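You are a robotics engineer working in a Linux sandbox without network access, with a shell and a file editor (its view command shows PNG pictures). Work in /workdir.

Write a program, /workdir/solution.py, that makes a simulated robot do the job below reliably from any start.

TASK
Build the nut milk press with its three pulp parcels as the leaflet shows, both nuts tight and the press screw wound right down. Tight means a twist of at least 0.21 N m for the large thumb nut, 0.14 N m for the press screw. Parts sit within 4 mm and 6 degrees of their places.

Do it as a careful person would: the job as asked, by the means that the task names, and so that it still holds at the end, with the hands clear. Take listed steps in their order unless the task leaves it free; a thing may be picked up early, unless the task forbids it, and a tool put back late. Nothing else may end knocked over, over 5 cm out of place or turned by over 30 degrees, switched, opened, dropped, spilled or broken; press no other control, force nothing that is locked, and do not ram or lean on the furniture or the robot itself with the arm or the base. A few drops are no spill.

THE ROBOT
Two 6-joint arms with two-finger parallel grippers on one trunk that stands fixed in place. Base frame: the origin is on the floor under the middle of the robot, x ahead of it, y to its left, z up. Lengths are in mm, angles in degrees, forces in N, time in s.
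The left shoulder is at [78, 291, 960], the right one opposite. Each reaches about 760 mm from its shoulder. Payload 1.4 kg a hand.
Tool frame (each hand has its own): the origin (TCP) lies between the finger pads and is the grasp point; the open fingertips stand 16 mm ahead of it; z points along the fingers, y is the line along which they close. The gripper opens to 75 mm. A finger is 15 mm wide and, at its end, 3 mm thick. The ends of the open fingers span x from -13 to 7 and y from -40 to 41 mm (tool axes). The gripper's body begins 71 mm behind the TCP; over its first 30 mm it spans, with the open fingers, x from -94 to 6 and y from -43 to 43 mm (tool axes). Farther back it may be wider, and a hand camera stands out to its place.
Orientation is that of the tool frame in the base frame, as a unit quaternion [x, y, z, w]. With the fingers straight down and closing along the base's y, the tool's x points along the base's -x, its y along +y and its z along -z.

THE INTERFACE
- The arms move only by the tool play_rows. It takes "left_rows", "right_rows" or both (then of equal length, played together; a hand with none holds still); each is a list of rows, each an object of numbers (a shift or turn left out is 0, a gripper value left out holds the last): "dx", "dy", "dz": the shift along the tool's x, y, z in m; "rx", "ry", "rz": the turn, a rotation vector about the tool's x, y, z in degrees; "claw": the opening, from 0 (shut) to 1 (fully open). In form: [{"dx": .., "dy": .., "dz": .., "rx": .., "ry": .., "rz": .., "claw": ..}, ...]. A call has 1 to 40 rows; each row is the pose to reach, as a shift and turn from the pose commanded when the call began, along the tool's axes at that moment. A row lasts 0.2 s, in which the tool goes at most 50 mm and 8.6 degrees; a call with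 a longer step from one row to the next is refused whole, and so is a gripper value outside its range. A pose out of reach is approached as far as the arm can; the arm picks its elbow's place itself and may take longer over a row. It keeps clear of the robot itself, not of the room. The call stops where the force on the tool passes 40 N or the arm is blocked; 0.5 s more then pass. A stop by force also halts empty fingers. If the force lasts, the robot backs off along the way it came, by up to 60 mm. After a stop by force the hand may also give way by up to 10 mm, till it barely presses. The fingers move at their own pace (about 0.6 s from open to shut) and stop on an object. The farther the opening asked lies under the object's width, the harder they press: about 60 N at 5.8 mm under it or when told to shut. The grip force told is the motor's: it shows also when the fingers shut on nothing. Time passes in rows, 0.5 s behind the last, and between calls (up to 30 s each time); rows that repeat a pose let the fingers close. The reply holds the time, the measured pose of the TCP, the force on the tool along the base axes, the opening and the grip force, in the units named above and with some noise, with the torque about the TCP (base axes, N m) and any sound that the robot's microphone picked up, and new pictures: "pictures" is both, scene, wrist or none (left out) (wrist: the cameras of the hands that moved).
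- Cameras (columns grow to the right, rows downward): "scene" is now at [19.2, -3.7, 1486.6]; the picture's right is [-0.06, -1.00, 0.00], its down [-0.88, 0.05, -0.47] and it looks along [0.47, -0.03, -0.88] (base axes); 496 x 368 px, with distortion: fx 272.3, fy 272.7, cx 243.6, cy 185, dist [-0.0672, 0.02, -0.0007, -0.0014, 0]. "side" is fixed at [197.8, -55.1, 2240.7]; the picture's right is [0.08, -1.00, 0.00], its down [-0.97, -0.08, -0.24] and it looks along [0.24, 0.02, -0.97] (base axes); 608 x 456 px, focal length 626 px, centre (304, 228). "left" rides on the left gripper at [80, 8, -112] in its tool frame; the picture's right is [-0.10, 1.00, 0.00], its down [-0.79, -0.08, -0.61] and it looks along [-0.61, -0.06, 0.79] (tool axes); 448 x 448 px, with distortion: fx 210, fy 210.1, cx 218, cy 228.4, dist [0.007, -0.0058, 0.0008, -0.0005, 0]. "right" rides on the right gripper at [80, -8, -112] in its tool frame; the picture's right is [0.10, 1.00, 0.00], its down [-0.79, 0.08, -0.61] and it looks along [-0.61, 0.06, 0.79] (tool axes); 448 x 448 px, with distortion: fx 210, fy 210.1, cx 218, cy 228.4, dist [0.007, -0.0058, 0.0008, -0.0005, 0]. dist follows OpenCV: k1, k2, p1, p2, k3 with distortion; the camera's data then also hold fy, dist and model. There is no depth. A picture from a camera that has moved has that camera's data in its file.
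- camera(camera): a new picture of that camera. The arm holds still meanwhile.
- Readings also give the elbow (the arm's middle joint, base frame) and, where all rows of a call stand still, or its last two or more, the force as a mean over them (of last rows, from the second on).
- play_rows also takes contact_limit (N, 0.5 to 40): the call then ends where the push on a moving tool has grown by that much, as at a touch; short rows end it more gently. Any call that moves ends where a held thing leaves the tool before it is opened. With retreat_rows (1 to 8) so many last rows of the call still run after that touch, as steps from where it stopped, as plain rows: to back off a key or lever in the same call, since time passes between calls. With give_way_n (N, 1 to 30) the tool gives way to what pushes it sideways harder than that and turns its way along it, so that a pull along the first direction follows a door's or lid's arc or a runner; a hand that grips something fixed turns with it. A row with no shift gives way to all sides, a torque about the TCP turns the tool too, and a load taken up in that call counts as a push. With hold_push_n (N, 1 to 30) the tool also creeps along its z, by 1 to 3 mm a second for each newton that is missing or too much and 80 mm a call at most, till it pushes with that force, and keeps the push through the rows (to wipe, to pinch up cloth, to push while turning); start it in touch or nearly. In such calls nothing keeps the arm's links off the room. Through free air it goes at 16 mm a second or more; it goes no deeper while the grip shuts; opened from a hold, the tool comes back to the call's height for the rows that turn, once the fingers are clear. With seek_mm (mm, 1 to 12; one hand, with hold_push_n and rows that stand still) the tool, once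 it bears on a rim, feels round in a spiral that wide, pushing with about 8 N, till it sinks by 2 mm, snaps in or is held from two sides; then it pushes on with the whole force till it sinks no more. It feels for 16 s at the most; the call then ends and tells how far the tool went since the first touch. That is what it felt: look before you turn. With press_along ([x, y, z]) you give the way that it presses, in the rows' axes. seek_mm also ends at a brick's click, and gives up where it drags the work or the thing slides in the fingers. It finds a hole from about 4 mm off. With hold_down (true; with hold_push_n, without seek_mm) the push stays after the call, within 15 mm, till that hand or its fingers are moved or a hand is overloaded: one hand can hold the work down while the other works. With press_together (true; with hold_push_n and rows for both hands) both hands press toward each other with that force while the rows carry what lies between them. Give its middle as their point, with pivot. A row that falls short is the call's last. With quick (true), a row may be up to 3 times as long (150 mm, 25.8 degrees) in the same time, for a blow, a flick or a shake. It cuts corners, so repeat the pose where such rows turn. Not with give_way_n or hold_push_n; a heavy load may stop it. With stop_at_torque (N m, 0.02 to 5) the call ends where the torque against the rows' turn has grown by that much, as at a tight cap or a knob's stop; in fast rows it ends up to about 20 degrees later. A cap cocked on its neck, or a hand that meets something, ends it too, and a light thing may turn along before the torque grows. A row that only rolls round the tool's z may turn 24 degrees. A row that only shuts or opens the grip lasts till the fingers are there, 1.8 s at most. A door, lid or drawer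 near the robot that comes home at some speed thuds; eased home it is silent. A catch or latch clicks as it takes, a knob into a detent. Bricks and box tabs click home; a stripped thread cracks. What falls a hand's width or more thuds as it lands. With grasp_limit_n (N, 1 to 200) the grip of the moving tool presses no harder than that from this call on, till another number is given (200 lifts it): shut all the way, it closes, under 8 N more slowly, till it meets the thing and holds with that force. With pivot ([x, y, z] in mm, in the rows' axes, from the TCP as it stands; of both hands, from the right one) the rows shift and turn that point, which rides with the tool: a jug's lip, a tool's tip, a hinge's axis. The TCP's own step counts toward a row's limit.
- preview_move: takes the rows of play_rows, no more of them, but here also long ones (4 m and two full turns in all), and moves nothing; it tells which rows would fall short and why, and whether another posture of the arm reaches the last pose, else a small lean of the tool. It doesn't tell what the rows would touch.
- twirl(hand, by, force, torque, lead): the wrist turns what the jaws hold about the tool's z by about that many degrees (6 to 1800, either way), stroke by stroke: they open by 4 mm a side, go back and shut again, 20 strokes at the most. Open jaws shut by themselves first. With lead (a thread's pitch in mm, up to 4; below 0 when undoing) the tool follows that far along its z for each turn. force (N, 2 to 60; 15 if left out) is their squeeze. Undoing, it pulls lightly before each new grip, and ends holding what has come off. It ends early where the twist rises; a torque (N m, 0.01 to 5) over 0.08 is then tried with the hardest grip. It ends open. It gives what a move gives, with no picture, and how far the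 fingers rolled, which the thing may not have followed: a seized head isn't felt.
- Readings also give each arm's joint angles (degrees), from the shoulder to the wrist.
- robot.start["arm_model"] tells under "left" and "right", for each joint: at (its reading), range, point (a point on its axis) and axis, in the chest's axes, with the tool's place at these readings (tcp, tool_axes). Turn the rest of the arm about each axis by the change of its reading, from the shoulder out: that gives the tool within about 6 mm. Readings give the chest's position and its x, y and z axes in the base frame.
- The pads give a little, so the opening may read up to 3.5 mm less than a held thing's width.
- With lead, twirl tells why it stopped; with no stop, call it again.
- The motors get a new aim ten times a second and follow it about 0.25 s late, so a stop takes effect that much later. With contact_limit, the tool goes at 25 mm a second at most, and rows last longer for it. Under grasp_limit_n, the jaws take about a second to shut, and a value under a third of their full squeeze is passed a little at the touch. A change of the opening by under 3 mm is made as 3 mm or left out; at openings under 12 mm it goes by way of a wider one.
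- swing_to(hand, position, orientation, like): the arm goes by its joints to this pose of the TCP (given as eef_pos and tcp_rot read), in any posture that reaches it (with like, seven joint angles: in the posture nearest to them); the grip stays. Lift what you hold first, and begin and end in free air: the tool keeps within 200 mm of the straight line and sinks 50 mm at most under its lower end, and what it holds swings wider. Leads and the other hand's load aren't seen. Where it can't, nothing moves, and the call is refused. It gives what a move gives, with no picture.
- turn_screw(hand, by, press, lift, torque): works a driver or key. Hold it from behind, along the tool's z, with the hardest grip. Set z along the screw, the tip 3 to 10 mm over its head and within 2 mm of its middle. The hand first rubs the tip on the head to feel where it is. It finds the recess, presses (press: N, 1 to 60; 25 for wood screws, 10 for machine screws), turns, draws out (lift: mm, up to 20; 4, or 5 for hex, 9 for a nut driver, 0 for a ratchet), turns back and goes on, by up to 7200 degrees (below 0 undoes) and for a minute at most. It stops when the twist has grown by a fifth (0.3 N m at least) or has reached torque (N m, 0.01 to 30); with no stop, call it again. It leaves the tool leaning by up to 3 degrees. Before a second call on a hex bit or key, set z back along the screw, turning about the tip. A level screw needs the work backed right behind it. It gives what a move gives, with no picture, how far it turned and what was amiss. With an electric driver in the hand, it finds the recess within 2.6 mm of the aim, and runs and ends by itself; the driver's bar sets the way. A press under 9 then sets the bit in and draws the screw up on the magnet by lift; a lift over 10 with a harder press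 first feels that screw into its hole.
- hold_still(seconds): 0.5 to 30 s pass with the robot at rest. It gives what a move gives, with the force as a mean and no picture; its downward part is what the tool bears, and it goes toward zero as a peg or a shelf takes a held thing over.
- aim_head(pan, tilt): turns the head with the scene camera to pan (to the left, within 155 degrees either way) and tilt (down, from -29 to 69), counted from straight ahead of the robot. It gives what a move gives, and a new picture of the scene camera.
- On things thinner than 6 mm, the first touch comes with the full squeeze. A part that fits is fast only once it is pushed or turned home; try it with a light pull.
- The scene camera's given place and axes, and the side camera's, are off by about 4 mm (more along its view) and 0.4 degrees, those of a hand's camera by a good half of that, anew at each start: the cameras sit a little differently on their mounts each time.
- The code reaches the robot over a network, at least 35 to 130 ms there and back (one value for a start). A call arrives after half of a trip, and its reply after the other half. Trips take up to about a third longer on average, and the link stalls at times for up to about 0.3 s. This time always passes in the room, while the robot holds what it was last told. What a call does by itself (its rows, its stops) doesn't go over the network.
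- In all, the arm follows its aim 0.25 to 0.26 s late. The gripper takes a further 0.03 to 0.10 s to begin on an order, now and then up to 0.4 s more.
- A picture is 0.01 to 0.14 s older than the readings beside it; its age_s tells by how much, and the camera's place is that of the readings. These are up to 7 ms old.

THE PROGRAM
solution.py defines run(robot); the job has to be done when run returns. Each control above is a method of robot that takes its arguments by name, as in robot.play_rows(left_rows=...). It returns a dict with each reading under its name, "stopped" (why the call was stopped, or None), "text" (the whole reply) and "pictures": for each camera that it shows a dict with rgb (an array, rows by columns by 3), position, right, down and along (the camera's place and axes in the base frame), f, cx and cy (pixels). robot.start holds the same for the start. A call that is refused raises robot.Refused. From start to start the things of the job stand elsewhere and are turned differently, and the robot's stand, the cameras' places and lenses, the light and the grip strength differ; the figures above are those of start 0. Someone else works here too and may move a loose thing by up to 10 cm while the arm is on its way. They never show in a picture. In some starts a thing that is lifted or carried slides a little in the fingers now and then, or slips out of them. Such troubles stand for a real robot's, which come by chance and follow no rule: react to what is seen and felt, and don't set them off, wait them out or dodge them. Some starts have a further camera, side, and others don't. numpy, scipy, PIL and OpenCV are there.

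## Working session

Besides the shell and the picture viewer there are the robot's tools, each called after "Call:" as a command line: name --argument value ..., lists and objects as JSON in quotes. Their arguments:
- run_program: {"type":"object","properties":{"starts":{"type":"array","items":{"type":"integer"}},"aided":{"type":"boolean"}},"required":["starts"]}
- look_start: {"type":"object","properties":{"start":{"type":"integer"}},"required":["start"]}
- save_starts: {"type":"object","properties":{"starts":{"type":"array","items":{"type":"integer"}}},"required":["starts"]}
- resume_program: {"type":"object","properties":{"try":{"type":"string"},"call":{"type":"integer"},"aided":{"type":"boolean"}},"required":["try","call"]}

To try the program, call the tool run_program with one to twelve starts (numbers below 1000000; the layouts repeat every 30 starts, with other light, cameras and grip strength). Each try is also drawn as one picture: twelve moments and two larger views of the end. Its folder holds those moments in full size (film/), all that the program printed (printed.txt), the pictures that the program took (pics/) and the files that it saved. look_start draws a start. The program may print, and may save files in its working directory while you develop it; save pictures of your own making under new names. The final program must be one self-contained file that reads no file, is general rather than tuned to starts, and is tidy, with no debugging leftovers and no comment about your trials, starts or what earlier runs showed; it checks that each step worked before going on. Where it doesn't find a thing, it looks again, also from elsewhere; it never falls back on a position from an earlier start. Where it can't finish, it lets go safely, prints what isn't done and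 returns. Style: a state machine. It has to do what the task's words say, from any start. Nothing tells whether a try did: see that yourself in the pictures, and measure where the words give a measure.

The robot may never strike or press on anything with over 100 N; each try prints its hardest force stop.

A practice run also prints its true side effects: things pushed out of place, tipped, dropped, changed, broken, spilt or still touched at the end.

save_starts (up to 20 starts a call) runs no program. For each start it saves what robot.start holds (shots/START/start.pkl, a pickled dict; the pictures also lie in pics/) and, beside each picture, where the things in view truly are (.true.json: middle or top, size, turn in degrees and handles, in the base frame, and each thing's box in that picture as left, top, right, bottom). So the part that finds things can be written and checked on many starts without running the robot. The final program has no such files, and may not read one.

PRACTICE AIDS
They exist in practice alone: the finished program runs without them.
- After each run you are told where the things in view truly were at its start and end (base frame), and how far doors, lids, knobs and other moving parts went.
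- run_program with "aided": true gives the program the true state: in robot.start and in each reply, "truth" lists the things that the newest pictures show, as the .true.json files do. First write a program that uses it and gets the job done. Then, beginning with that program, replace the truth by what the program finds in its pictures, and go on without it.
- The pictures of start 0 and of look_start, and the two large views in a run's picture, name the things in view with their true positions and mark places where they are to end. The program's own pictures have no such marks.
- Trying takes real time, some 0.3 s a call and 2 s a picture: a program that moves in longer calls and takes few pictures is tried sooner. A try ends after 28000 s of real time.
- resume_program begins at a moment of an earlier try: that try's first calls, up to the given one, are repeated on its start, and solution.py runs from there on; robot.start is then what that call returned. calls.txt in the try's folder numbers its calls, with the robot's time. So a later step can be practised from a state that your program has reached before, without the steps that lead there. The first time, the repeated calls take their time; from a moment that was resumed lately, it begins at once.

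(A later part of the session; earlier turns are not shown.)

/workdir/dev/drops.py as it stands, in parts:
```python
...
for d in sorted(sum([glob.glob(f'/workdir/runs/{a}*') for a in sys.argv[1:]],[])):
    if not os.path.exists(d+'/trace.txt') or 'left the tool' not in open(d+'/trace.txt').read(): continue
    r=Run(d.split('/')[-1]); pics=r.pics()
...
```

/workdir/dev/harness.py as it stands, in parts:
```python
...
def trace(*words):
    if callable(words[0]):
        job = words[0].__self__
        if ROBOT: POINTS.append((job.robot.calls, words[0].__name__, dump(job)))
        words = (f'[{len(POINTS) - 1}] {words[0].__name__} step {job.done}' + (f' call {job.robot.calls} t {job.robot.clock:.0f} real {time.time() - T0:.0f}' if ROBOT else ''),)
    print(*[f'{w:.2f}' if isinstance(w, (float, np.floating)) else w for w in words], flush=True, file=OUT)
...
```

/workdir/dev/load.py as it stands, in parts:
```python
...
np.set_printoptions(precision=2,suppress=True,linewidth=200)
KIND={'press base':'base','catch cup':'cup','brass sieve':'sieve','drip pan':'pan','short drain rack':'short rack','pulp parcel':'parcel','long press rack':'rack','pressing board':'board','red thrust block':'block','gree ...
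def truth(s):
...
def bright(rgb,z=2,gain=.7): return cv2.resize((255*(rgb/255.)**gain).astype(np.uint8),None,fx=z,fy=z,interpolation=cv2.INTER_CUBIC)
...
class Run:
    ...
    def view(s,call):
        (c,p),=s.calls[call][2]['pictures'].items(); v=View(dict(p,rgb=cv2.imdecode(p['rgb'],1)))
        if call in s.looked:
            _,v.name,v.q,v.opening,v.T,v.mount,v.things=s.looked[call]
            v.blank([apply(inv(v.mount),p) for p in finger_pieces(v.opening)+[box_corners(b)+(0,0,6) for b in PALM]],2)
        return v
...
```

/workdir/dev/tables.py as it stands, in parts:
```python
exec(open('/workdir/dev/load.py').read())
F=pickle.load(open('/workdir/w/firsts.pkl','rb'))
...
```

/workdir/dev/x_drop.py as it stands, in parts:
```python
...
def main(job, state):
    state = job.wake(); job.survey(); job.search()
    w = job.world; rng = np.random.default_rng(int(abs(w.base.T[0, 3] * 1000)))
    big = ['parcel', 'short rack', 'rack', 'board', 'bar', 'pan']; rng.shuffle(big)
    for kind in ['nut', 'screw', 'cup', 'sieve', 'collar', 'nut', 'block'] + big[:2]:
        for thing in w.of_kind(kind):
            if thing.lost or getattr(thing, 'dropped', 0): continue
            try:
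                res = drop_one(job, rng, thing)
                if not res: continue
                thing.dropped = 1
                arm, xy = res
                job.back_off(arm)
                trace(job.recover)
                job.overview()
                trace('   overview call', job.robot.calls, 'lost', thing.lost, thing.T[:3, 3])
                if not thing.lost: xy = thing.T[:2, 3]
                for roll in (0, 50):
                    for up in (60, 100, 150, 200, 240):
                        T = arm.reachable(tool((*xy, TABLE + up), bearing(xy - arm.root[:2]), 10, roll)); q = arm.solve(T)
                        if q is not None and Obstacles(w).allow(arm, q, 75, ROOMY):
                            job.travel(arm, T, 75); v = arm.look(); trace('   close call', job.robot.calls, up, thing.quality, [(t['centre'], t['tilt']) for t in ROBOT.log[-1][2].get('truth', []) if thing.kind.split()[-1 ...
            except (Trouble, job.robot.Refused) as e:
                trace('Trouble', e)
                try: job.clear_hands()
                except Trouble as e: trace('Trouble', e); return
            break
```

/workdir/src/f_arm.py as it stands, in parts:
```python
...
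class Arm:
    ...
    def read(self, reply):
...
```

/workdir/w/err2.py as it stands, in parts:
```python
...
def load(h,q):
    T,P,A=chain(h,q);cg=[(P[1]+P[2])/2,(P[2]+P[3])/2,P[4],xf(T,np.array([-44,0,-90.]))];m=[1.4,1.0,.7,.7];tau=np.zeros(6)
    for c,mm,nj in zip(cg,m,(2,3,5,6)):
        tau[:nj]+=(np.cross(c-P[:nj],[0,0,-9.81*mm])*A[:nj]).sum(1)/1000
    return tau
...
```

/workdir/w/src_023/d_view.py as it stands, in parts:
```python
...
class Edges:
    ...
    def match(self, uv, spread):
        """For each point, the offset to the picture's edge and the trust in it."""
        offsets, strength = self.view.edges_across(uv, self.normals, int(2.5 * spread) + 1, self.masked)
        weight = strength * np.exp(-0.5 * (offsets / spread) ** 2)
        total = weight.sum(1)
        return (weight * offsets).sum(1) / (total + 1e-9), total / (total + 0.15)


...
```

Call:
run_program --starts '[200,201,202,203,204,205,206,207,208,209,210,211]' --aided true

```text
start 200: the program ran to its end; ended at 390 s after 201 calls; force stops 0; side effects: press sieve on the floor; press nut1 on the floor; picture: runs/024_start200/film.png
truly, at the start (base frame, mm): press base middle [523.0, 92.0, 846.0], turned -88.0 degrees; catch cup middle [205.0, 295.0, 758.0], turned 30.0 degrees; brass sieve middle [267.0, -102.0, 752.0], turned 178.0 degrees; drip pan middle [552.0, -124.0, 748.0], turned 6.0 degrees; short drain rack middle [708.0, -280.0, 745.0], turned -116.0 degrees; pulp parcel middle [392.0, -79.0, 748.0], turned -5.0 degrees; long press rack middle [383.0, 346.0, 744.0], turned -92.0 degrees; pulp parcel middle [404.0, -200.0, 748.0], turned -15.0 degrees; long press rack middle [474.0, 370.0, 744.0], turned -93.0 degrees; pulp parcel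 middle [433.0, -359.0, 748.0], turned 17.0 degrees; pressing board middle [639.0, 434.0, 748.0], turned 3.0 degrees; red thrust block middle [386.0, 142.0, 748.0], turned -87.0 degrees; green cross bar middle [297.0, 432.0, 747.0], turned -92.0 degrees; steel collar middle [455.0, -269.0, 744.0], turned 72.0 degrees; steel collar middle [249.0, -180.0, 744.0], turned -175.0 degrees; large thumb nut middle [391.0, -283.0, 747.0], turned -69.0 degrees
truly, at the end (base frame, mm): press base middle [523.0, 92.0, 846.0], turned -88.0 degrees; catch cup middle [383.0, 302.0, 766.0], turned 33.0 degrees; brass sieve middle [192.0, -406.0, 12.0], turned 16.0 degrees; drip pan middle [552.0, -124.0, 748.0], turned 6.0 degrees; short drain rack middle [708.0, -280.0, 745.0], turned -116.0 degrees; pulp parcel middle [405.0, -222.0, 764.0], turned -26.0 degrees; long press rack middle [383.0, 346.0, 744.0], turned -92.0 degrees; pulp parcel middle [404.0, -200.0, 748.0], turned -15.0 degrees; long press rack middle [475.0, 369.0, 744.0], turned -93.0 degrees; pulp parcel middle [433.0, -359.0, 748.0], turned 17.0 degrees; pressing board middle [639.0, 434.0, 748.0], turned 3.0 degrees; red thrust block middle [465.0, 314.0, 756.0], turned -56.0 degrees; green cross bar middle [382.0, 104.0, 757.0], turned -141.0 degrees; steel collar middle [455.0, -269.0, 744.0], turned 72.0 degrees; steel collar middle [410.0, -308.0, 744.0], turned -93.0 degrees; large thumb nut middle [305.0, -90.0, 747.0], turned -29.0 degrees
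END 0

start 201: the program ran to its end; ended at 327 s after 171 calls; force stops 0; side effects: press block is still touched; picture: runs/024_start201/film.png
truly, at the start (base frame, mm): press base middle [586.0, 115.0, 846.0], turned 177.0 degrees; catch cup middle [416.0, 66.0, 758.0], turned -88.0 degrees; brass sieve middle [360.0, -23.0, 752.0], turned -104.0 degrees; drip pan middle [647.0, -121.0, 748.0], turned -82.0 degrees; short drain rack middle [679.0, -307.0, 745.0], turned 133.0 degrees; pulp parcel middle [488.0, -39.0, 748.0], turned -6.0 degrees; long press rack middle [460.0, 381.0, 744.0], turned -90.0 degrees; pulp parcel middle [488.0, -138.0, 748.0], turned -4.0 degrees; long press rack middle [548.0, 388.0, 744.0], turned -88.0 degrees; pulp parcel middle [489.0, -325.0, 748.0], turned -142.0 degrees; pressing board middle [691.0, 364.0, 748.0], turned -108.0 degrees; red thrust block middle [330.0, 58.0, 748.0], turned 161.0 degrees; green cross bar middle [375.0, 383.0, 747.0], turned -81.0 degrees; steel collar middle [424.0, 212.0, 744.0], turned -150.0 degrees; steel collar middle [396.0, -231.0, 744.0], turned -28.0 degrees; large thumb nut middle [367.0, -166.0, 747.0], turned -103.0 degrees
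truly, at the end (base frame, mm): press base middle [585.0, 120.0, 846.0], turned 175.0 degrees; catch cup middle [357.0, 405.0, 772.0], turned -53.0 degrees; brass sieve middle [472.0, -143.0, 768.0], turned -124.0 degrees; drip pan middle [647.0, -121.0, 748.0], turned -82.0 degrees; short drain rack middle [679.0, -307.0, 745.0], turned 133.0 degrees; pulp parcel middle [488.0, -39.0, 748.0], turned -6.0 degrees; long press rack middle [460.0, 381.0, 744.0], turned -90.0 degrees; pulp parcel middle [488.0, -138.0, 748.0], turned -4.0 degrees; long press rack middle [548.0, 388.0, 744.0], turned -88.0 degrees; pulp parcel middle [489.0, -325.0, 748.0], turned -142.0 degrees; pressing board middle [691.0, 364.0, 748.0], turned -108.0 degrees; red thrust block middle [375.0, 150.0, 801.0], turned 178.0 degrees; green cross bar middle [375.0, 383.0, 747.0], turned -81.0 degrees; steel collar middle [396.0, -231.0, 744.0], turned -28.0 degrees; large thumb nut middle [468.0, -346.0, 763.0], turned -132.0 degrees; large thumb nut middle [373.0, -87.0, 747.0], turned 19.0 degrees
END 0

start 202: the program ran to its end; ended at 364 s after 186 calls; force stops 0; side effects: press nut1 on the floor; picture: runs/024_start202/film.png
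truly, at the start (base frame, mm): press base middle [624.0, 75.0, 846.0], turned 0.0 degrees; catch cup middle [435.0, 32.0, 758.0], turned 23.0 degrees; brass sieve middle [351.0, -25.0, 752.0], turned -88.0 degrees; drip pan middle [676.0, -112.0, 748.0], turned -93.0 degrees; short drain rack middle [717.0, -299.0, 745.0], turned -96.0 degrees; pulp parcel middle [465.0, -80.0, 748.0], turned 10.0 degrees; long press rack middle [486.0, 359.0, 744.0], turned -88.0 degrees; pulp parcel middle [501.0, -164.0, 748.0], turned 7.0 degrees; long press rack middle [564.0, 365.0, 744.0], turned -91.0 degrees; pulp parcel middle [487.0, -256.0, 748.0], turned -12.0 degrees; pressing board middle [676.0, 369.0, 748.0], turned 78.0 degrees; red thrust block middle [342.0, -136.0, 748.0], turned -74.0 degrees; green cross bar middle [404.0, 366.0, 747.0], turned 90.0 degrees; steel collar middle [347.0, -313.0, 744.0], turned 74.0 degrees; steel collar middle [362.0, -240.0, 744.0], turned -117.0 degrees; large thumb nut middle [379.0, -190.0, 747.0], turned -96.0 degrees
truly, at the end (base frame, mm): press base middle [624.0, 75.0, 846.0], turned 0.0 degrees; catch cup middle [452.0, 340.0, 765.0], turned 78.0 degrees; brass sieve middle [417.0, 254.0, 766.0], turned -69.0 degrees; drip pan middle [444.0, -101.0, 764.0], turned -90.0 degrees; short drain rack middle [717.0, -299.0, 745.0], turned -96.0 degrees; pulp parcel middle [465.0, -80.0, 748.0], turned 10.0 degrees; long press rack middle [486.0, 359.0, 744.0], turned -88.0 degrees; pulp parcel middle [501.0, -164.0, 748.0], turned 7.0 degrees; long press rack middle [564.0, 365.0, 744.0], turned -91.0 degrees; pulp parcel middle [487.0, -256.0, 748.0], turned -12.0 degrees; pressing board middle [676.0, 369.0,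 748.0], turned 78.0 degrees; red thrust block middle [297.0, -187.0, 748.0], turned 118.0 degrees; green cross bar middle [404.0, 366.0, 747.0], turned 90.0 degrees; steel collar middle [357.0, -13.0, 744.0], turned 108.0 degrees; steel collar middle [362.0, -240.0, 744.0], turned -117.0 degrees; large thumb nut middle [461.0, -246.0, 763.0], turned -110.0 degrees
END 0

start 203: the program ran to its end; ended at 375 s after 189 calls; force stops 0; side effects: none; picture: runs/024_start203/film.png
truly, at the start (base frame, mm): press base middle [573.0, 112.0, 846.0], turned -92.0 degrees; catch cup middle [374.0, 75.0, 758.0], turned -147.0 degrees; brass sieve middle [331.0, -208.0, 752.0], turned -78.0 degrees; drip pan middle [644.0, -124.0, 748.0], turned -98.0 degrees; short drain rack middle [641.0, -304.0, 745.0], turned -178.0 degrees; pulp parcel middle [461.0, -81.0, 748.0], turned -4.0 degrees; long press rack middle [477.0, 379.0, 744.0], turned -84.0 degrees; pulp parcel middle [498.0, -154.0, 748.0], turned 2.0 degrees; long press rack middle [601.0, 391.0, 744.0], turned -90.0 degrees; pulp parcel middle [491.0, -250.0, 748.0], turned 2.0 degrees; pressing board middle [756.0, 405.0, 748.0], turned 51.0 degrees; red thrust block middle [400.0, -4.0, 748.0], turned 143.0 degrees; green cross bar middle [363.0, 337.0, 747.0], turned 112.0 degrees; steel collar middle [398.0, -213.0, 744.0], turned -178.0 degrees; steel collar middle [333.0, -274.0, 744.0], turned 93.0 degrees; large thumb nut middle [367.0, -136.0, 747.0], turned -143.0 degrees
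truly, at the end (base frame, mm): press base middle [573.0, 112.0, 846.0], turned -92.0 degrees; catch cup middle [429.0, 94.0, 758.0], turned -137.0 degrees; brass sieve middle [419.0, -120.0, 768.0], turned -153.0 degrees; drip pan middle [433.0, -190.0, 764.0], turned -106.0 degrees; short drain rack middle [503.0, -357.0, 745.0], turned 175.0 degrees; pulp parcel middle [461.0, -81.0, 748.0], turned -4.0 degrees; long press rack middle [478.0, 379.0, 744.0], turned -85.0 degrees; pulp parcel middle [498.0, -154.0, 748.0], turned 2.0 degrees; long press rack middle [601.0, 391.0, 744.0], turned -90.0 degrees; pulp parcel middle [491.0, -250.0, 748.0], turned 2.0 degrees; pressing board middle [756.0, 405.0, 748.0], turned 51.0 degrees; red thrust block middle [375.0, 441.0, 748.0], turned -151.0 degrees; green cross bar middle [363.0, 337.0, 747.0], turned 112.0 degrees; steel collar middle [431.0, -394.0, 744.0], turned 154.0 degrees; steel collar middle [333.0, -274.0, 744.0], turned 93.0 degrees; large thumb nut middle [354.0, -155.0, 747.0], turned -123.0 degrees
END 0

start 204: the program ran to its end; ended at 395 s after 210 calls; force stops 0; side effects: none; picture: runs/024_start204/film.png
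truly, at the start (base frame, mm): press base middle [600.0, 100.0, 846.0], turned -85.0 degrees; catch cup middle [425.0, 2.0, 758.0], turned 177.0 degrees; brass sieve middle [354.0, -251.0, 752.0], turned 178.0 degrees; drip pan middle [638.0, -122.0, 748.0], turned -90.0 degrees; short drain rack middle [707.0, -283.0, 745.0], turned -119.0 degrees; pulp parcel middle [501.0, -77.0, 748.0], turned 2.0 degrees; long press rack middle [482.0, 405.0, 744.0], turned -89.0 degrees; pulp parcel middle [502.0, -149.0, 748.0], turned -2.0 degrees; long press rack middle [564.0, 389.0, 744.0], turned 92.0 degrees; pulp parcel middle [584.0, -304.0, 748.0], turned -51.0 degrees; pressing board middle [648.0, 396.0, 748.0], turned -90.0 degrees; red thrust block middle [311.0, 189.0, 748.0], turned -2.0 degrees; green cross bar middle [371.0, 351.0, 747.0], turned 100.0 degrees; steel collar middle [340.0, -44.0, 744.0], turned -43.0 degrees; steel collar middle [402.0, -182.0, 744.0], turned -115.0 degrees; large thumb nut middle [522.0, -213.0, 747.0], turned -100.0 degrees
truly, at the end (base frame, mm): press base middle [600.0, 100.0, 846.0], turned -85.0 degrees; catch cup middle [425.0, -266.0, 758.0], turned 133.0 degrees; brass sieve middle [480.0, -255.0, 752.0], turned -179.0 degrees; drip pan middle [399.0, -163.0, 764.0], turned -92.0 degrees; short drain rack middle [707.0, -283.0, 745.0], turned -119.0 degrees; pulp parcel middle [501.0, -73.0, 748.0], turned -3.0 degrees; long press rack middle [482.0, 405.0, 744.0], turned -89.0 degrees; pulp parcel middle [502.0, -149.0, 748.0], turned -2.0 degrees; long press rack middle [564.0, 389.0, 744.0], turned 92.0 degrees; pulp parcel middle [584.0, -304.0, 748.0], turned -51.0 degrees; pressing board middle [648.0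, 396.0, 748.0], turned -90.0 degrees; red thrust block middle [397.0, 333.0, 758.0], turned 107.0 degrees; green cross bar middle [368.0, 351.0, 747.0], turned 99.0 degrees; steel collar middle [410.0, -224.0, 744.0], turned -82.0 degrees; steel collar middle [402.0, -182.0, 744.0], turned -115.0 degrees; large thumb nut middle [429.0, -271.0, 751.0], turned 129.0 degrees
END 0

start 205: the program ran to its end; ended at 313 s after 160 calls; force stops 0; side effects: none; picture: runs/024_start205/film.png
truly, at the start (base frame, mm): press base middle [564.0, 200.0, 846.0], turned -90.0 degrees; catch cup middle [416.0, 155.0, 758.0], turned -89.0 degrees; brass sieve middle [716.0, 147.0, 752.0], turned -90.0 degrees; drip pan middle [663.0, -38.0, 748.0], turned -100.0 degrees; short drain rack middle [740.0, -221.0, 745.0], turned -131.0 degrees; pulp parcel middle [397.0, 69.0, 748.0], turned -2.0 degrees; long press rack middle [479.0, 496.0, 744.0], turned -88.0 degrees; pulp parcel middle [490.0, -34.0, 748.0], turned -21.0 degrees; long press rack middle [573.0, 486.0, 744.0], turned -93.0 degrees; pulp parcel middle [503.0, -167.0, 748.0], turned -18.0 degrees; pressing board middle [679.0, 466.0, 748.0], turned -91.0 degrees; red thrust block middle [340.0, 378.0, 748.0], turned 177.0 degrees; green cross bar middle [408.0, 499.0, 747.0], turned -91.0 degrees; steel collar middle [387.0, 304.0, 744.0], turned -55.0 degrees; steel collar middle [350.0, 126.0, 744.0], turned -19.0 degrees; large thumb nut middle [383.0, -8.0, 747.0], turned -109.0 degrees
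truly, at the end (base frame, mm): press base middle [564.0, 200.0, 846.0], turned -90.0 degrees; catch cup middle [426.0, 561.0, 768.0], turned -32.0 degrees; brass sieve middle [716.0, 147.0, 752.0], turned -90.0 degrees; drip pan middle [663.0, -38.0, 748.0], turned -100.0 degrees; short drain rack middle [740.0, -221.0, 745.0], turned -131.0 degrees; pulp parcel middle [397.0, 69.0, 748.0], turned -2.0 degrees; long press rack middle [409.0, 9.0, 760.0], turned -152.0 degrees; pulp parcel middle [490.0, -34.0, 748.0], turned -21.0 degrees; long press rack middle [573.0, 486.0, 744.0], turned -93.0 degrees; pulp parcel middle [503.0, -167.0, 748.0], turned -18.0 degrees; pressing board middle [679.0, 466.0, 748.0], turned -91.0 degrees; red thrust block middle [422.0, 330.0, 748.0], turned 171.0 degrees; green cross bar middle [400.0, 500.0, 747.0], turned -88.0 degrees; steel collar middle [387.0, 304.0, 744.0], turned -55.0 degrees; steel collar middle [383.0, 276.0, 744.0], turned 6.0 degrees; large thumb nut middle [383.0, -8.0, 747.0], turned -109.0 degrees
END 0

start 206: the program ran to its end; ended at 353 s after 174 calls; force stops 0; side effects: none; picture: runs/024_start206/film.png
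truly, at the start (base frame, mm): press base middle [555.0, 211.0, 846.0], turned -92.0 degrees; catch cup middle [354.0, 319.0, 758.0], turned 89.0 degrees; brass sieve middle [328.0, -101.0, 752.0], turned 151.0 degrees; drip pan middle [646.0, -24.0, 748.0], turned -87.0 degrees; short drain rack middle [712.0, -202.0, 745.0], turned 42.0 degrees; pulp parcel middle [366.0, 99.0, 748.0], turned 33.0 degrees; long press rack middle [469.0, 506.0, 744.0], turned -96.0 degrees; pulp parcel middle [425.0, -17.0, 748.0], turned 3.0 degrees; long press rack middle [621.0, 582.0, 744.0], turned -87.0 degrees; pulp parcel middle [505.0, -188.0, 748.0], turned 113.0 degrees; pressing board middle [732.0, 460.0, 748.0], turned -84.0 degrees; red thrust block middle [316.0, 499.0, 748.0], turned -96.0 degrees; green cross bar middle [383.0, 487.0, 747.0], turned -94.0 degrees; steel collar middle [474.0, -95.0, 744.0], turned 81.0 degrees; steel collar middle [329.0, 200.0, 744.0], turned -71.0 degrees; large thumb nut middle [412.0, -84.0, 747.0], turned -110.0 degrees
truly, at the end (base frame, mm): press base middle [555.0, 211.0, 846.0], turned -92.0 degrees; catch cup middle [355.0, 259.0, 758.0], turned 90.0 degrees; brass sieve middle [400.0, -75.0, 760.0], turned 140.0 degrees; drip pan middle [646.0, -24.0, 748.0], turned -87.0 degrees; short drain rack middle [712.0, -202.0, 745.0], turned 42.0 degrees; pulp parcel middle [366.0, 99.0, 748.0], turned 33.0 degrees; long press rack middle [469.0, 506.0, 744.0], turned -96.0 degrees; pulp parcel middle [425.0, -17.0, 748.0], turned 3.0 degrees; long press rack middle [621.0, 582.0, 744.0], turned -87.0 degrees; pulp parcel middle [505.0, -188.0, 748.0], turned 113.0 degrees; pressing board middle [732.0, 460.0, 748.0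], turned -84.0 degrees; red thrust block middle [360.0, 167.0, 748.0], turned -150.0 degrees; green cross bar middle [389.0, 121.0, 764.0], turned -150.0 degrees; steel collar middle [474.0, -95.0, 744.0], turned 81.0 degrees; steel collar middle [298.0, 71.0, 773.0], turned -96.0 degrees; large thumb nut middle [430.0, -68.0, 747.0], turned -113.0 degrees
END 0

start 207: the program ran to its end; ended at 428 s after 216 calls; force stops 0; side effects: none; picture: runs/024_start207/film.png
truly, at the start (base frame, mm): press base middle [553.0, 151.0, 846.0], turned 92.0 degrees; catch cup middle [613.0, -37.0, 758.0], turned -167.0 degrees; brass sieve middle [390.0, 90.0, 752.0], turned 122.0 degrees; drip pan middle [737.0, -80.0, 748.0], turned -93.0 degrees; short drain rack middle [724.0, -253.0, 745.0], turned 90.0 degrees; pulp parcel middle [488.0, -30.0, 748.0], turned -6.0 degrees; long press rack middle [487.0, 477.0, 744.0], turned -89.0 degrees; pulp parcel middle [470.0, -130.0, 748.0], turned 1.0 degrees; long press rack middle [579.0, 424.0, 744.0], turned -89.0 degrees; pulp parcel middle [491.0, -200.0, 748.0], turned 2.0 degrees; pressing board middle [665.0, 465.0, 748.0], turned 95.0 degrees; red thrust block middle [309.0, 428.0, 748.0], turned -76.0 degrees; green cross bar middle [406.0, 360.0, 747.0], turned -93.0 degrees; steel collar middle [538.0, -326.0, 744.0], turned 28.0 degrees; steel collar middle [332.0, -32.0, 744.0], turned -33.0 degrees; large thumb nut middle [394.0, -54.0, 747.0], turned -104.0 degrees
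truly, at the end (base frame, mm): press base middle [553.0, 151.0, 846.0], turned 92.0 degrees; catch cup middle [389.0, 26.0, 758.0], turned -147.0 degrees; brass sieve middle [413.0, 410.0, 766.0], turned 174.0 degrees; drip pan middle [436.0, -314.0, 760.0], turned -108.0 degrees; short drain rack middle [724.0, -253.0, 745.0], turned 90.0 degrees; pulp parcel middle [488.0, -31.0, 748.0], turned -6.0 degrees; long press rack middle [487.0, 477.0, 744.0], turned -89.0 degrees; pulp parcel middle [414.0, -14.0, 771.0], turned 27.0 degrees; long press rack middle [579.0, 424.0, 744.0], turned -89.0 degrees; pulp parcel middle [491.0, -200.0, 748.0], turned 2.0 degrees; pressing board middle [665.0, 465.0, 748.0], turned 95.0 degrees; red thrust block middle [356.0, 140.0, 748.0], turned -129.0 degrees; green cross bar middle [406.0, 360.0, 747.0], turned -93.0 degrees; steel collar middle [538.0, -326.0, 744.0], turned 28.0 degrees; steel collar middle [473.0, -239.0, 744.0], turned -57.0 degrees; large thumb nut middle [407.0, -316.0, 749.0], turned -151.0 degrees
END 0

start 208: the program ran to its end; ended at 421 s after 214 calls; force stops 0; side effects: none; picture: runs/024_start208/film.png
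truly, at the start (base frame, mm): press base middle [510.0, 36.0, 846.0], turned -91.0 degrees; catch cup middle [355.0, 24.0, 758.0], turned -91.0 degrees; brass sieve middle [363.0, -56.0, 752.0], turned -91.0 degrees; drip pan middle [603.0, -212.0, 748.0], turned 26.0 degrees; short drain rack middle [618.0, -387.0, 745.0], turned 134.0 degrees; pulp parcel middle [419.0, -132.0, 748.0], turned 1.0 degrees; long press rack middle [418.0, 331.0, 744.0], turned -94.0 degrees; pulp parcel middle [440.0, -232.0, 748.0], turned -1.0 degrees; long press rack middle [525.0, 333.0, 744.0], turned -76.0 degrees; pulp parcel middle [366.0, -334.0, 748.0], turned 22.0 degrees; pressing board middle [650.0, 347.0, 748.0], turned -93.0 degrees; red thrust block middle [282.0, -33.0, 748.0], turned 155.0 degrees; green cross bar middle [332.0, 369.0, 747.0], turned 80.0 degrees; steel collar middle [329.0, -176.0, 744.0], turned -59.0 degrees; steel collar middle [470.0, -355.0, 744.0], turned 169.0 degrees; large thumb nut middle [339.0, -252.0, 747.0], turned 131.0 degrees
truly, at the end (base frame, mm): press base middle [510.0, 36.0, 846.0], turned -91.0 degrees; catch cup middle [401.0, 88.0, 768.0], turned -108.0 degrees; brass sieve middle [380.0, -85.0, 754.0], turned -91.0 degrees; drip pan middle [603.0, -212.0, 748.0], turned 26.0 degrees; short drain rack middle [350.0, -420.0, 753.0], turned 129.0 degrees; pulp parcel middle [419.0, -132.0, 748.0], turned 1.0 degrees; long press rack middle [417.0, 331.0, 744.0], turned -93.0 degrees; pulp parcel middle [440.0, -232.0, 748.0], turned -1.0 degrees; long press rack middle [530.0, 333.0, 744.0], turned -78.0 degrees; pulp parcel middle [366.0, -334.0, 748.0], turned 22.0 degrees; pressing board middle [650.0, 347.0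, 748.0], turned -93.0 degrees; red thrust block middle [389.0, 262.0, 756.0], turned -143.0 degrees; green cross bar middle [510.0, 281.0, 755.0], turned 67.0 degrees; steel collar middle [288.0, -286.0, 744.0], turned -90.0 degrees; steel collar middle [470.0, -355.0, 744.0], turned 169.0 degrees; large thumb nut middle [381.0, -195.0, 747.0], turned -1.0 degrees
END 0

start 209: the program ran to its end; ended at 367 s after 190 calls; force stops 0; side effects: none; picture: runs/024_start209/film.png
truly, at the start (base frame, mm): press base middle [524.0, 150.0, 846.0], turned -88.0 degrees; catch cup middle [279.0, 368.0, 758.0], turned -9.0 degrees; brass sieve middle [286.0, 114.0, 752.0], turned -111.0 degrees; drip pan middle [590.0, -69.0, 748.0], turned -93.0 degrees; short drain rack middle [683.0, -229.0, 745.0], turned -30.0 degrees; pulp parcel middle [442.0, -28.0, 748.0], turned -1.0 degrees; long press rack middle [423.0, 413.0, 744.0], turned -87.0 degrees; pulp parcel middle [440.0, -109.0, 748.0], turned 8.0 degrees; long press rack middle [506.0, 414.0, 744.0], turned -91.0 degrees; pulp parcel middle [509.0, -228.0, 748.0], turned 3.0 degrees; pressing board middle [605.0, 428.0, 748.0], turned -93.0 degrees; red thrust block middle [286.0, 32.0, 748.0], turned 17.0 degrees; green cross bar middle [348.0, 425.0, 747.0], turned -90.0 degrees; steel collar middle [348.0, -158.0, 744.0], turned -37.0 degrees; steel collar middle [582.0, -307.0, 744.0], turned -23.0 degrees; large thumb nut middle [297.0, -28.0, 747.0], turned -110.0 degrees
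truly, at the end (base frame, mm): press base middle [524.0, 150.0, 846.0], turned -88.0 degrees; catch cup middle [496.0, 426.0, 766.0], turned -22.0 degrees; brass sieve middle [408.0, 337.0, 760.0], turned -131.0 degrees; drip pan middle [590.0, -69.0, 748.0], turned -93.0 degrees; short drain rack middle [532.0, -235.0, 761.0], turned -27.0 degrees; pulp parcel middle [442.0, -28.0, 748.0], turned -1.0 degrees; long press rack middle [423.0, 413.0, 744.0], turned -87.0 degrees; pulp parcel middle [440.0, -109.0, 748.0], turned 8.0 degrees; long press rack middle [506.0, 414.0, 744.0], turned -91.0 degrees; pulp parcel middle [509.0, -228.0, 748.0], turned 3.0 degrees; pressing board middle [605.0, 428.0, 748.0], turned -93.0 degrees; red thrust block middle [369.0, 290.0, 748.0], turned 75.0 degrees; green cross bar middle [347.0, 425.0, 747.0], turned -91.0 degrees; steel collar middle [348.0, -158.0, 744.0], turned -37.0 degrees; steel collar middle [388.0, -328.0, 744.0], turned -25.0 degrees; large thumb nut middle [302.0, 402.0, 747.0], turned -33.0 degrees
END 0

start 210: the program ran to its end; ended at 413 s after 216 calls; force stops 0; side effects: press cup on the floor; press screw on the floor; picture: runs/024_start210/film.png
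truly, at the start (base frame, mm): press base middle [607.0, 54.0, 846.0], turned -89.0 degrees; catch cup middle [434.0, 40.0, 758.0], turned -29.0 degrees; brass sieve middle [458.0, -46.0, 752.0], turned -94.0 degrees; drip pan middle [688.0, -172.0, 748.0], turned -90.0 degrees; short drain rack middle [722.0, -319.0, 745.0], turned 14.0 degrees; pulp parcel middle [481.0, -130.0, 748.0], turned 1.0 degrees; long press rack middle [553.0, 364.0, 744.0], turned -89.0 degrees; pulp parcel middle [536.0, -222.0, 748.0], turned -2.0 degrees; long press rack middle [722.0, 365.0, 744.0], turned -174.0 degrees; pulp parcel middle [563.0, -359.0, 748.0], turned -125.0 degrees; pressing board middle [751.0, 154.0, 748.0], turned -89.0 degrees; red thrust block middle [362.0, 34.0, 748.0], turned -85.0 degrees; green cross bar middle [418.0, 323.0, 747.0], turned 83.0 degrees; steel collar middle [391.0, -342.0, 744.0], turned 87.0 degrees; steel collar middle [374.0, -56.0, 744.0], turned -158.0 degrees; large thumb nut middle [422.0, -210.0, 747.0], turned -61.0 degrees
truly, at the end (base frame, mm): press base middle [607.0, 54.0, 846.0], turned -89.0 degrees; catch cup middle [655.0, 707.0, 26.0], turned -97.0 degrees; brass sieve middle [488.0, -454.0, 752.0], turned 144.0 degrees; drip pan middle [688.0, -172.0, 748.0], turned -90.0 degrees; short drain rack middle [438.0, -150.0, 761.0], turned 41.0 degrees; pulp parcel middle [481.0, -130.0, 748.0], turned 1.0 degrees; long press rack middle [553.0, 364.0, 744.0], turned -89.0 degrees; pulp parcel middle [536.0, -222.0, 748.0], turned -2.0 degrees; long press rack middle [722.0, 365.0, 744.0], turned -174.0 degrees; pulp parcel middle [563.0, -359.0, 748.0], turned -125.0 degrees; pressing board middle [751.0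, 154.0, 748.0], turned -89.0 degrees; red thrust block middle [428.0, 513.0, 748.0], turned -10.0 degrees; green cross bar middle [504.0, 77.0, 761.0], turned 60.0 degrees; steel collar middle [391.0, -342.0, 744.0], turned 87.0 degrees; steel collar middle [440.0, -90.0, 744.0], turned -165.0 degrees; large thumb nut middle [437.0, -275.0, 747.0], turned -76.0 degrees
END 0

start 211: the program ran to its end; ended at 360 s after 190 calls; force stops 0; side effects: press pan on the floor; picture: runs/024_start211/film.png
truly, at the start (base frame, mm): press base middle [503.0, 109.0, 846.0], turned -92.0 degrees; catch cup middle [275.0, 219.0, 758.0], turned -18.0 degrees; brass sieve middle [289.0, -84.0, 752.0], turned 2.0 degrees; drip pan middle [670.0, -200.0, 748.0], turned 82.0 degrees; short drain rack middle [530.0, -329.0, 745.0], turned 177.0 degrees; pulp parcel middle [413.0, -77.0, 748.0], turned -16.0 degrees; long press rack middle [425.0, 381.0, 744.0], turned -88.0 degrees; pulp parcel middle [485.0, -210.0, 748.0], turned 27.0 degrees; long press rack middle [509.0, 370.0, 744.0], turned -94.0 degrees; pulp parcel middle [357.0, -358.0, 748.0], turned 157.0 degrees; pressing board middle [617.0, 390.0, 748.0], turned -105.0 degrees; red thrust block middle [651.0, 165.0, 748.0], turned -169.0 degrees; green cross bar middle [351.0, 387.0, 747.0], turned -85.0 degrees; steel collar middle [317.0, 37.0, 744.0], turned 44.0 degrees; steel collar middle [269.0, 57.0, 744.0], turned -28.0 degrees; large thumb nut middle [381.0, -197.0, 747.0], turned -89.0 degrees
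truly, at the end (base frame, mm): press base middle [503.0, 109.0, 846.0], turned -92.0 degrees; catch cup middle [391.0, 375.0, 769.0], turned 9.0 degrees; brass sieve middle [442.0, -128.0, 760.0], turned -15.0 degrees; drip pan middle [590.0, -911.0, 8.0], turned 29.0 degrees; short drain rack middle [530.0, -329.0, 745.0], turned 176.0 degrees; pulp parcel middle [413.0, -77.0, 748.0], turned -16.0 degrees; long press rack middle [425.0, 381.0, 744.0], turned -88.0 degrees; pulp parcel middle [434.0, -305.0, 754.0], turned 23.0 degrees; long press rack middle [509.0, 370.0, 744.0], turned -94.0 degrees; pulp parcel middle [356.0, -359.0, 748.0], turned 157.0 degrees; pressing board middle [617.0, 390.0, 748.0], turned -105.0 degrees; red thrust block middle [651.0, 165.0, 748.0], turned -169.0 degrees; green cross bar middle [351.0, 387.0, 747.0], turned -85.0 degrees; steel collar middle [317.0, 37.0, 744.0], turned 44.0 degrees; steel collar middle [373.0, -408.0, 744.0], turned -107.0 degrees; large thumb nut middle [457.0, -366.0, 747.0], turned -115.0 degrees
END 0
```

```bash
cd /workdir && export OMP_NUM_THREADS=1 OPENBLAS_NUM_THREADS=1 && cat dev/plot.py | head -30 && cat > dev/lab.py <<'E'
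exec(open('/workdir/dev/load.py').read())
import re
def cases(run='024'):
    out=[]
    for d in sorted(glob.glob(f'/workdir/runs/{run}_*')):
        for l in open(d+'/trace.txt'):
            if l.startswith('DROP'):
                m=re.match(r'DROP (.*) (left|right) call (\d+) at \[(.*?)\]',l); out.append(dict(run=d.split('/')[-1],kind=m[1],arm=m[2],call=int(m[3]),at=np.array(m[4].split(),float),close=[],truth=''))
            elif l.startswith('['): out and out[-1].setdefault('point',int(l[1:l.index(']')]))
            elif 'overview call' in l: out[-1]['head']=int(l.split()[2]); out[-1]['lost']=l.split()[4]; out[-1]['T']=np.array(l[l.index('[')+1:l.index(']')].split(),float)
            elif 'close call' in l: out[-1]['close'].append(int(l.split()[2])); out[-1]['q']=l.split()[4]; out[-1]['truth']=l[l.index('['):].strip()
    return out
E
cat > w/x.py <<'E'
exec(open('/workdir/dev/lab.py').read())
C=cases(); print(len(C))
runs={}
for kinds,name in ((['nut'],'a'),(['screw','cup'],'b'),(['sieve','collar','block'],'c'),(['parcel','short rack','rack','board','bar','pan'],'d')):
    ims=[]
    for i,c in enumerate(C):
        if c['kind'] in kinds and c['close']:
            r=runs.get(c['run']) or runs.setdefault(c['run'],Run(c['run']))
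            im=bright(r.view(c['close'][0]).rgb,1)[20:330,70:380]; im=cv2.resize(im,(250,250),interpolation=cv2.INTER_AREA).copy()
            cv2.putText(im,f"{i} {c['kind']} h{c['at'][2]:.0f} {c['q']}",(4,14),0,.5,(255,255,0),1); ims.append(im)
    while len(ims)%6: ims.append(ims[0]*0)
    cv2.imwrite(f'w/{name}.png',np.vstack([np.hstack(ims[k:k+6]) for k in range(0,len(ims),6)])[...,::-1])
E
python w/x.py
```

```text
import numpy as np, cv2
def plot(series, w=600, h=400, title='', lines=True):
    im=np.full((h,w,3),255,np.uint8);X=np.concatenate([s[0] for s in series]);Y=np.concatenate([s[1] for s in series])
    x0,x1,y0,y1=X.min(),X.max()+1e-9,Y.min(),Y.max()+1e-9
    f=lambda x,y:(int(45+(x-x0)/(x1-x0)*(w-55)),int(h-25-(y-y0)/(y1-y0)*(h-45)))
    def ticks(a,b):
        s=10**np.floor(np.log10((b-a)/3));s*=[1,2,5][int(np.searchsorted([8,16],(b-a)/s))];return np.arange(np.ceil(a/s)*s,b,s)
    for t in ticks(x0,x1): cv2.line(im,f(t,y0),f(t,y1),(220,220,220));cv2.putText(im,'%g'%round(t,5),(f(t,y0)[0]-10,h-8),0,.4,(0,0,0))
    for t in ticks(y0,y1): cv2.line(im,f(x0,t),f(x1,t),(220,220,220));cv2.putText(im,'%g'%round(t,5),(2,f(x0,t)[1]+4),0,.4,(0,0,0))
    for s,c in zip(series,[(200,0,0),(0,0,220),(0,140,0),(160,0,160),(0,150,150),(0,0,0)]*9):
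        p=[f(x,y) for x,y in zip(s[0],s[1])]
        if lines: cv2.polylines(im,[np.array(p)],False,c,1,cv2.LINE_AA)
        for q in p: cv2.circle(im,q,2,c,-1)
    cv2.putText(im,title,(50,14),0,.5,(0,0,0));return im
def grid(ims,cols,path='/workdir/w/a.png'):
    h=max(i.shape[0] for i in ims);w=max(i.shape[1] for i in ims);W=np.zeros((-(-len(ims)//cols)*h,cols*w,3),np.uint8)
    for k,i in enumerate(ims): W[k//cols*h:k//cols*h+i.shape[0],k%cols*w:k%cols*w+i.shape[1]]=i
    cv2.imwrite(path,W[:,:,::-1])
95
```

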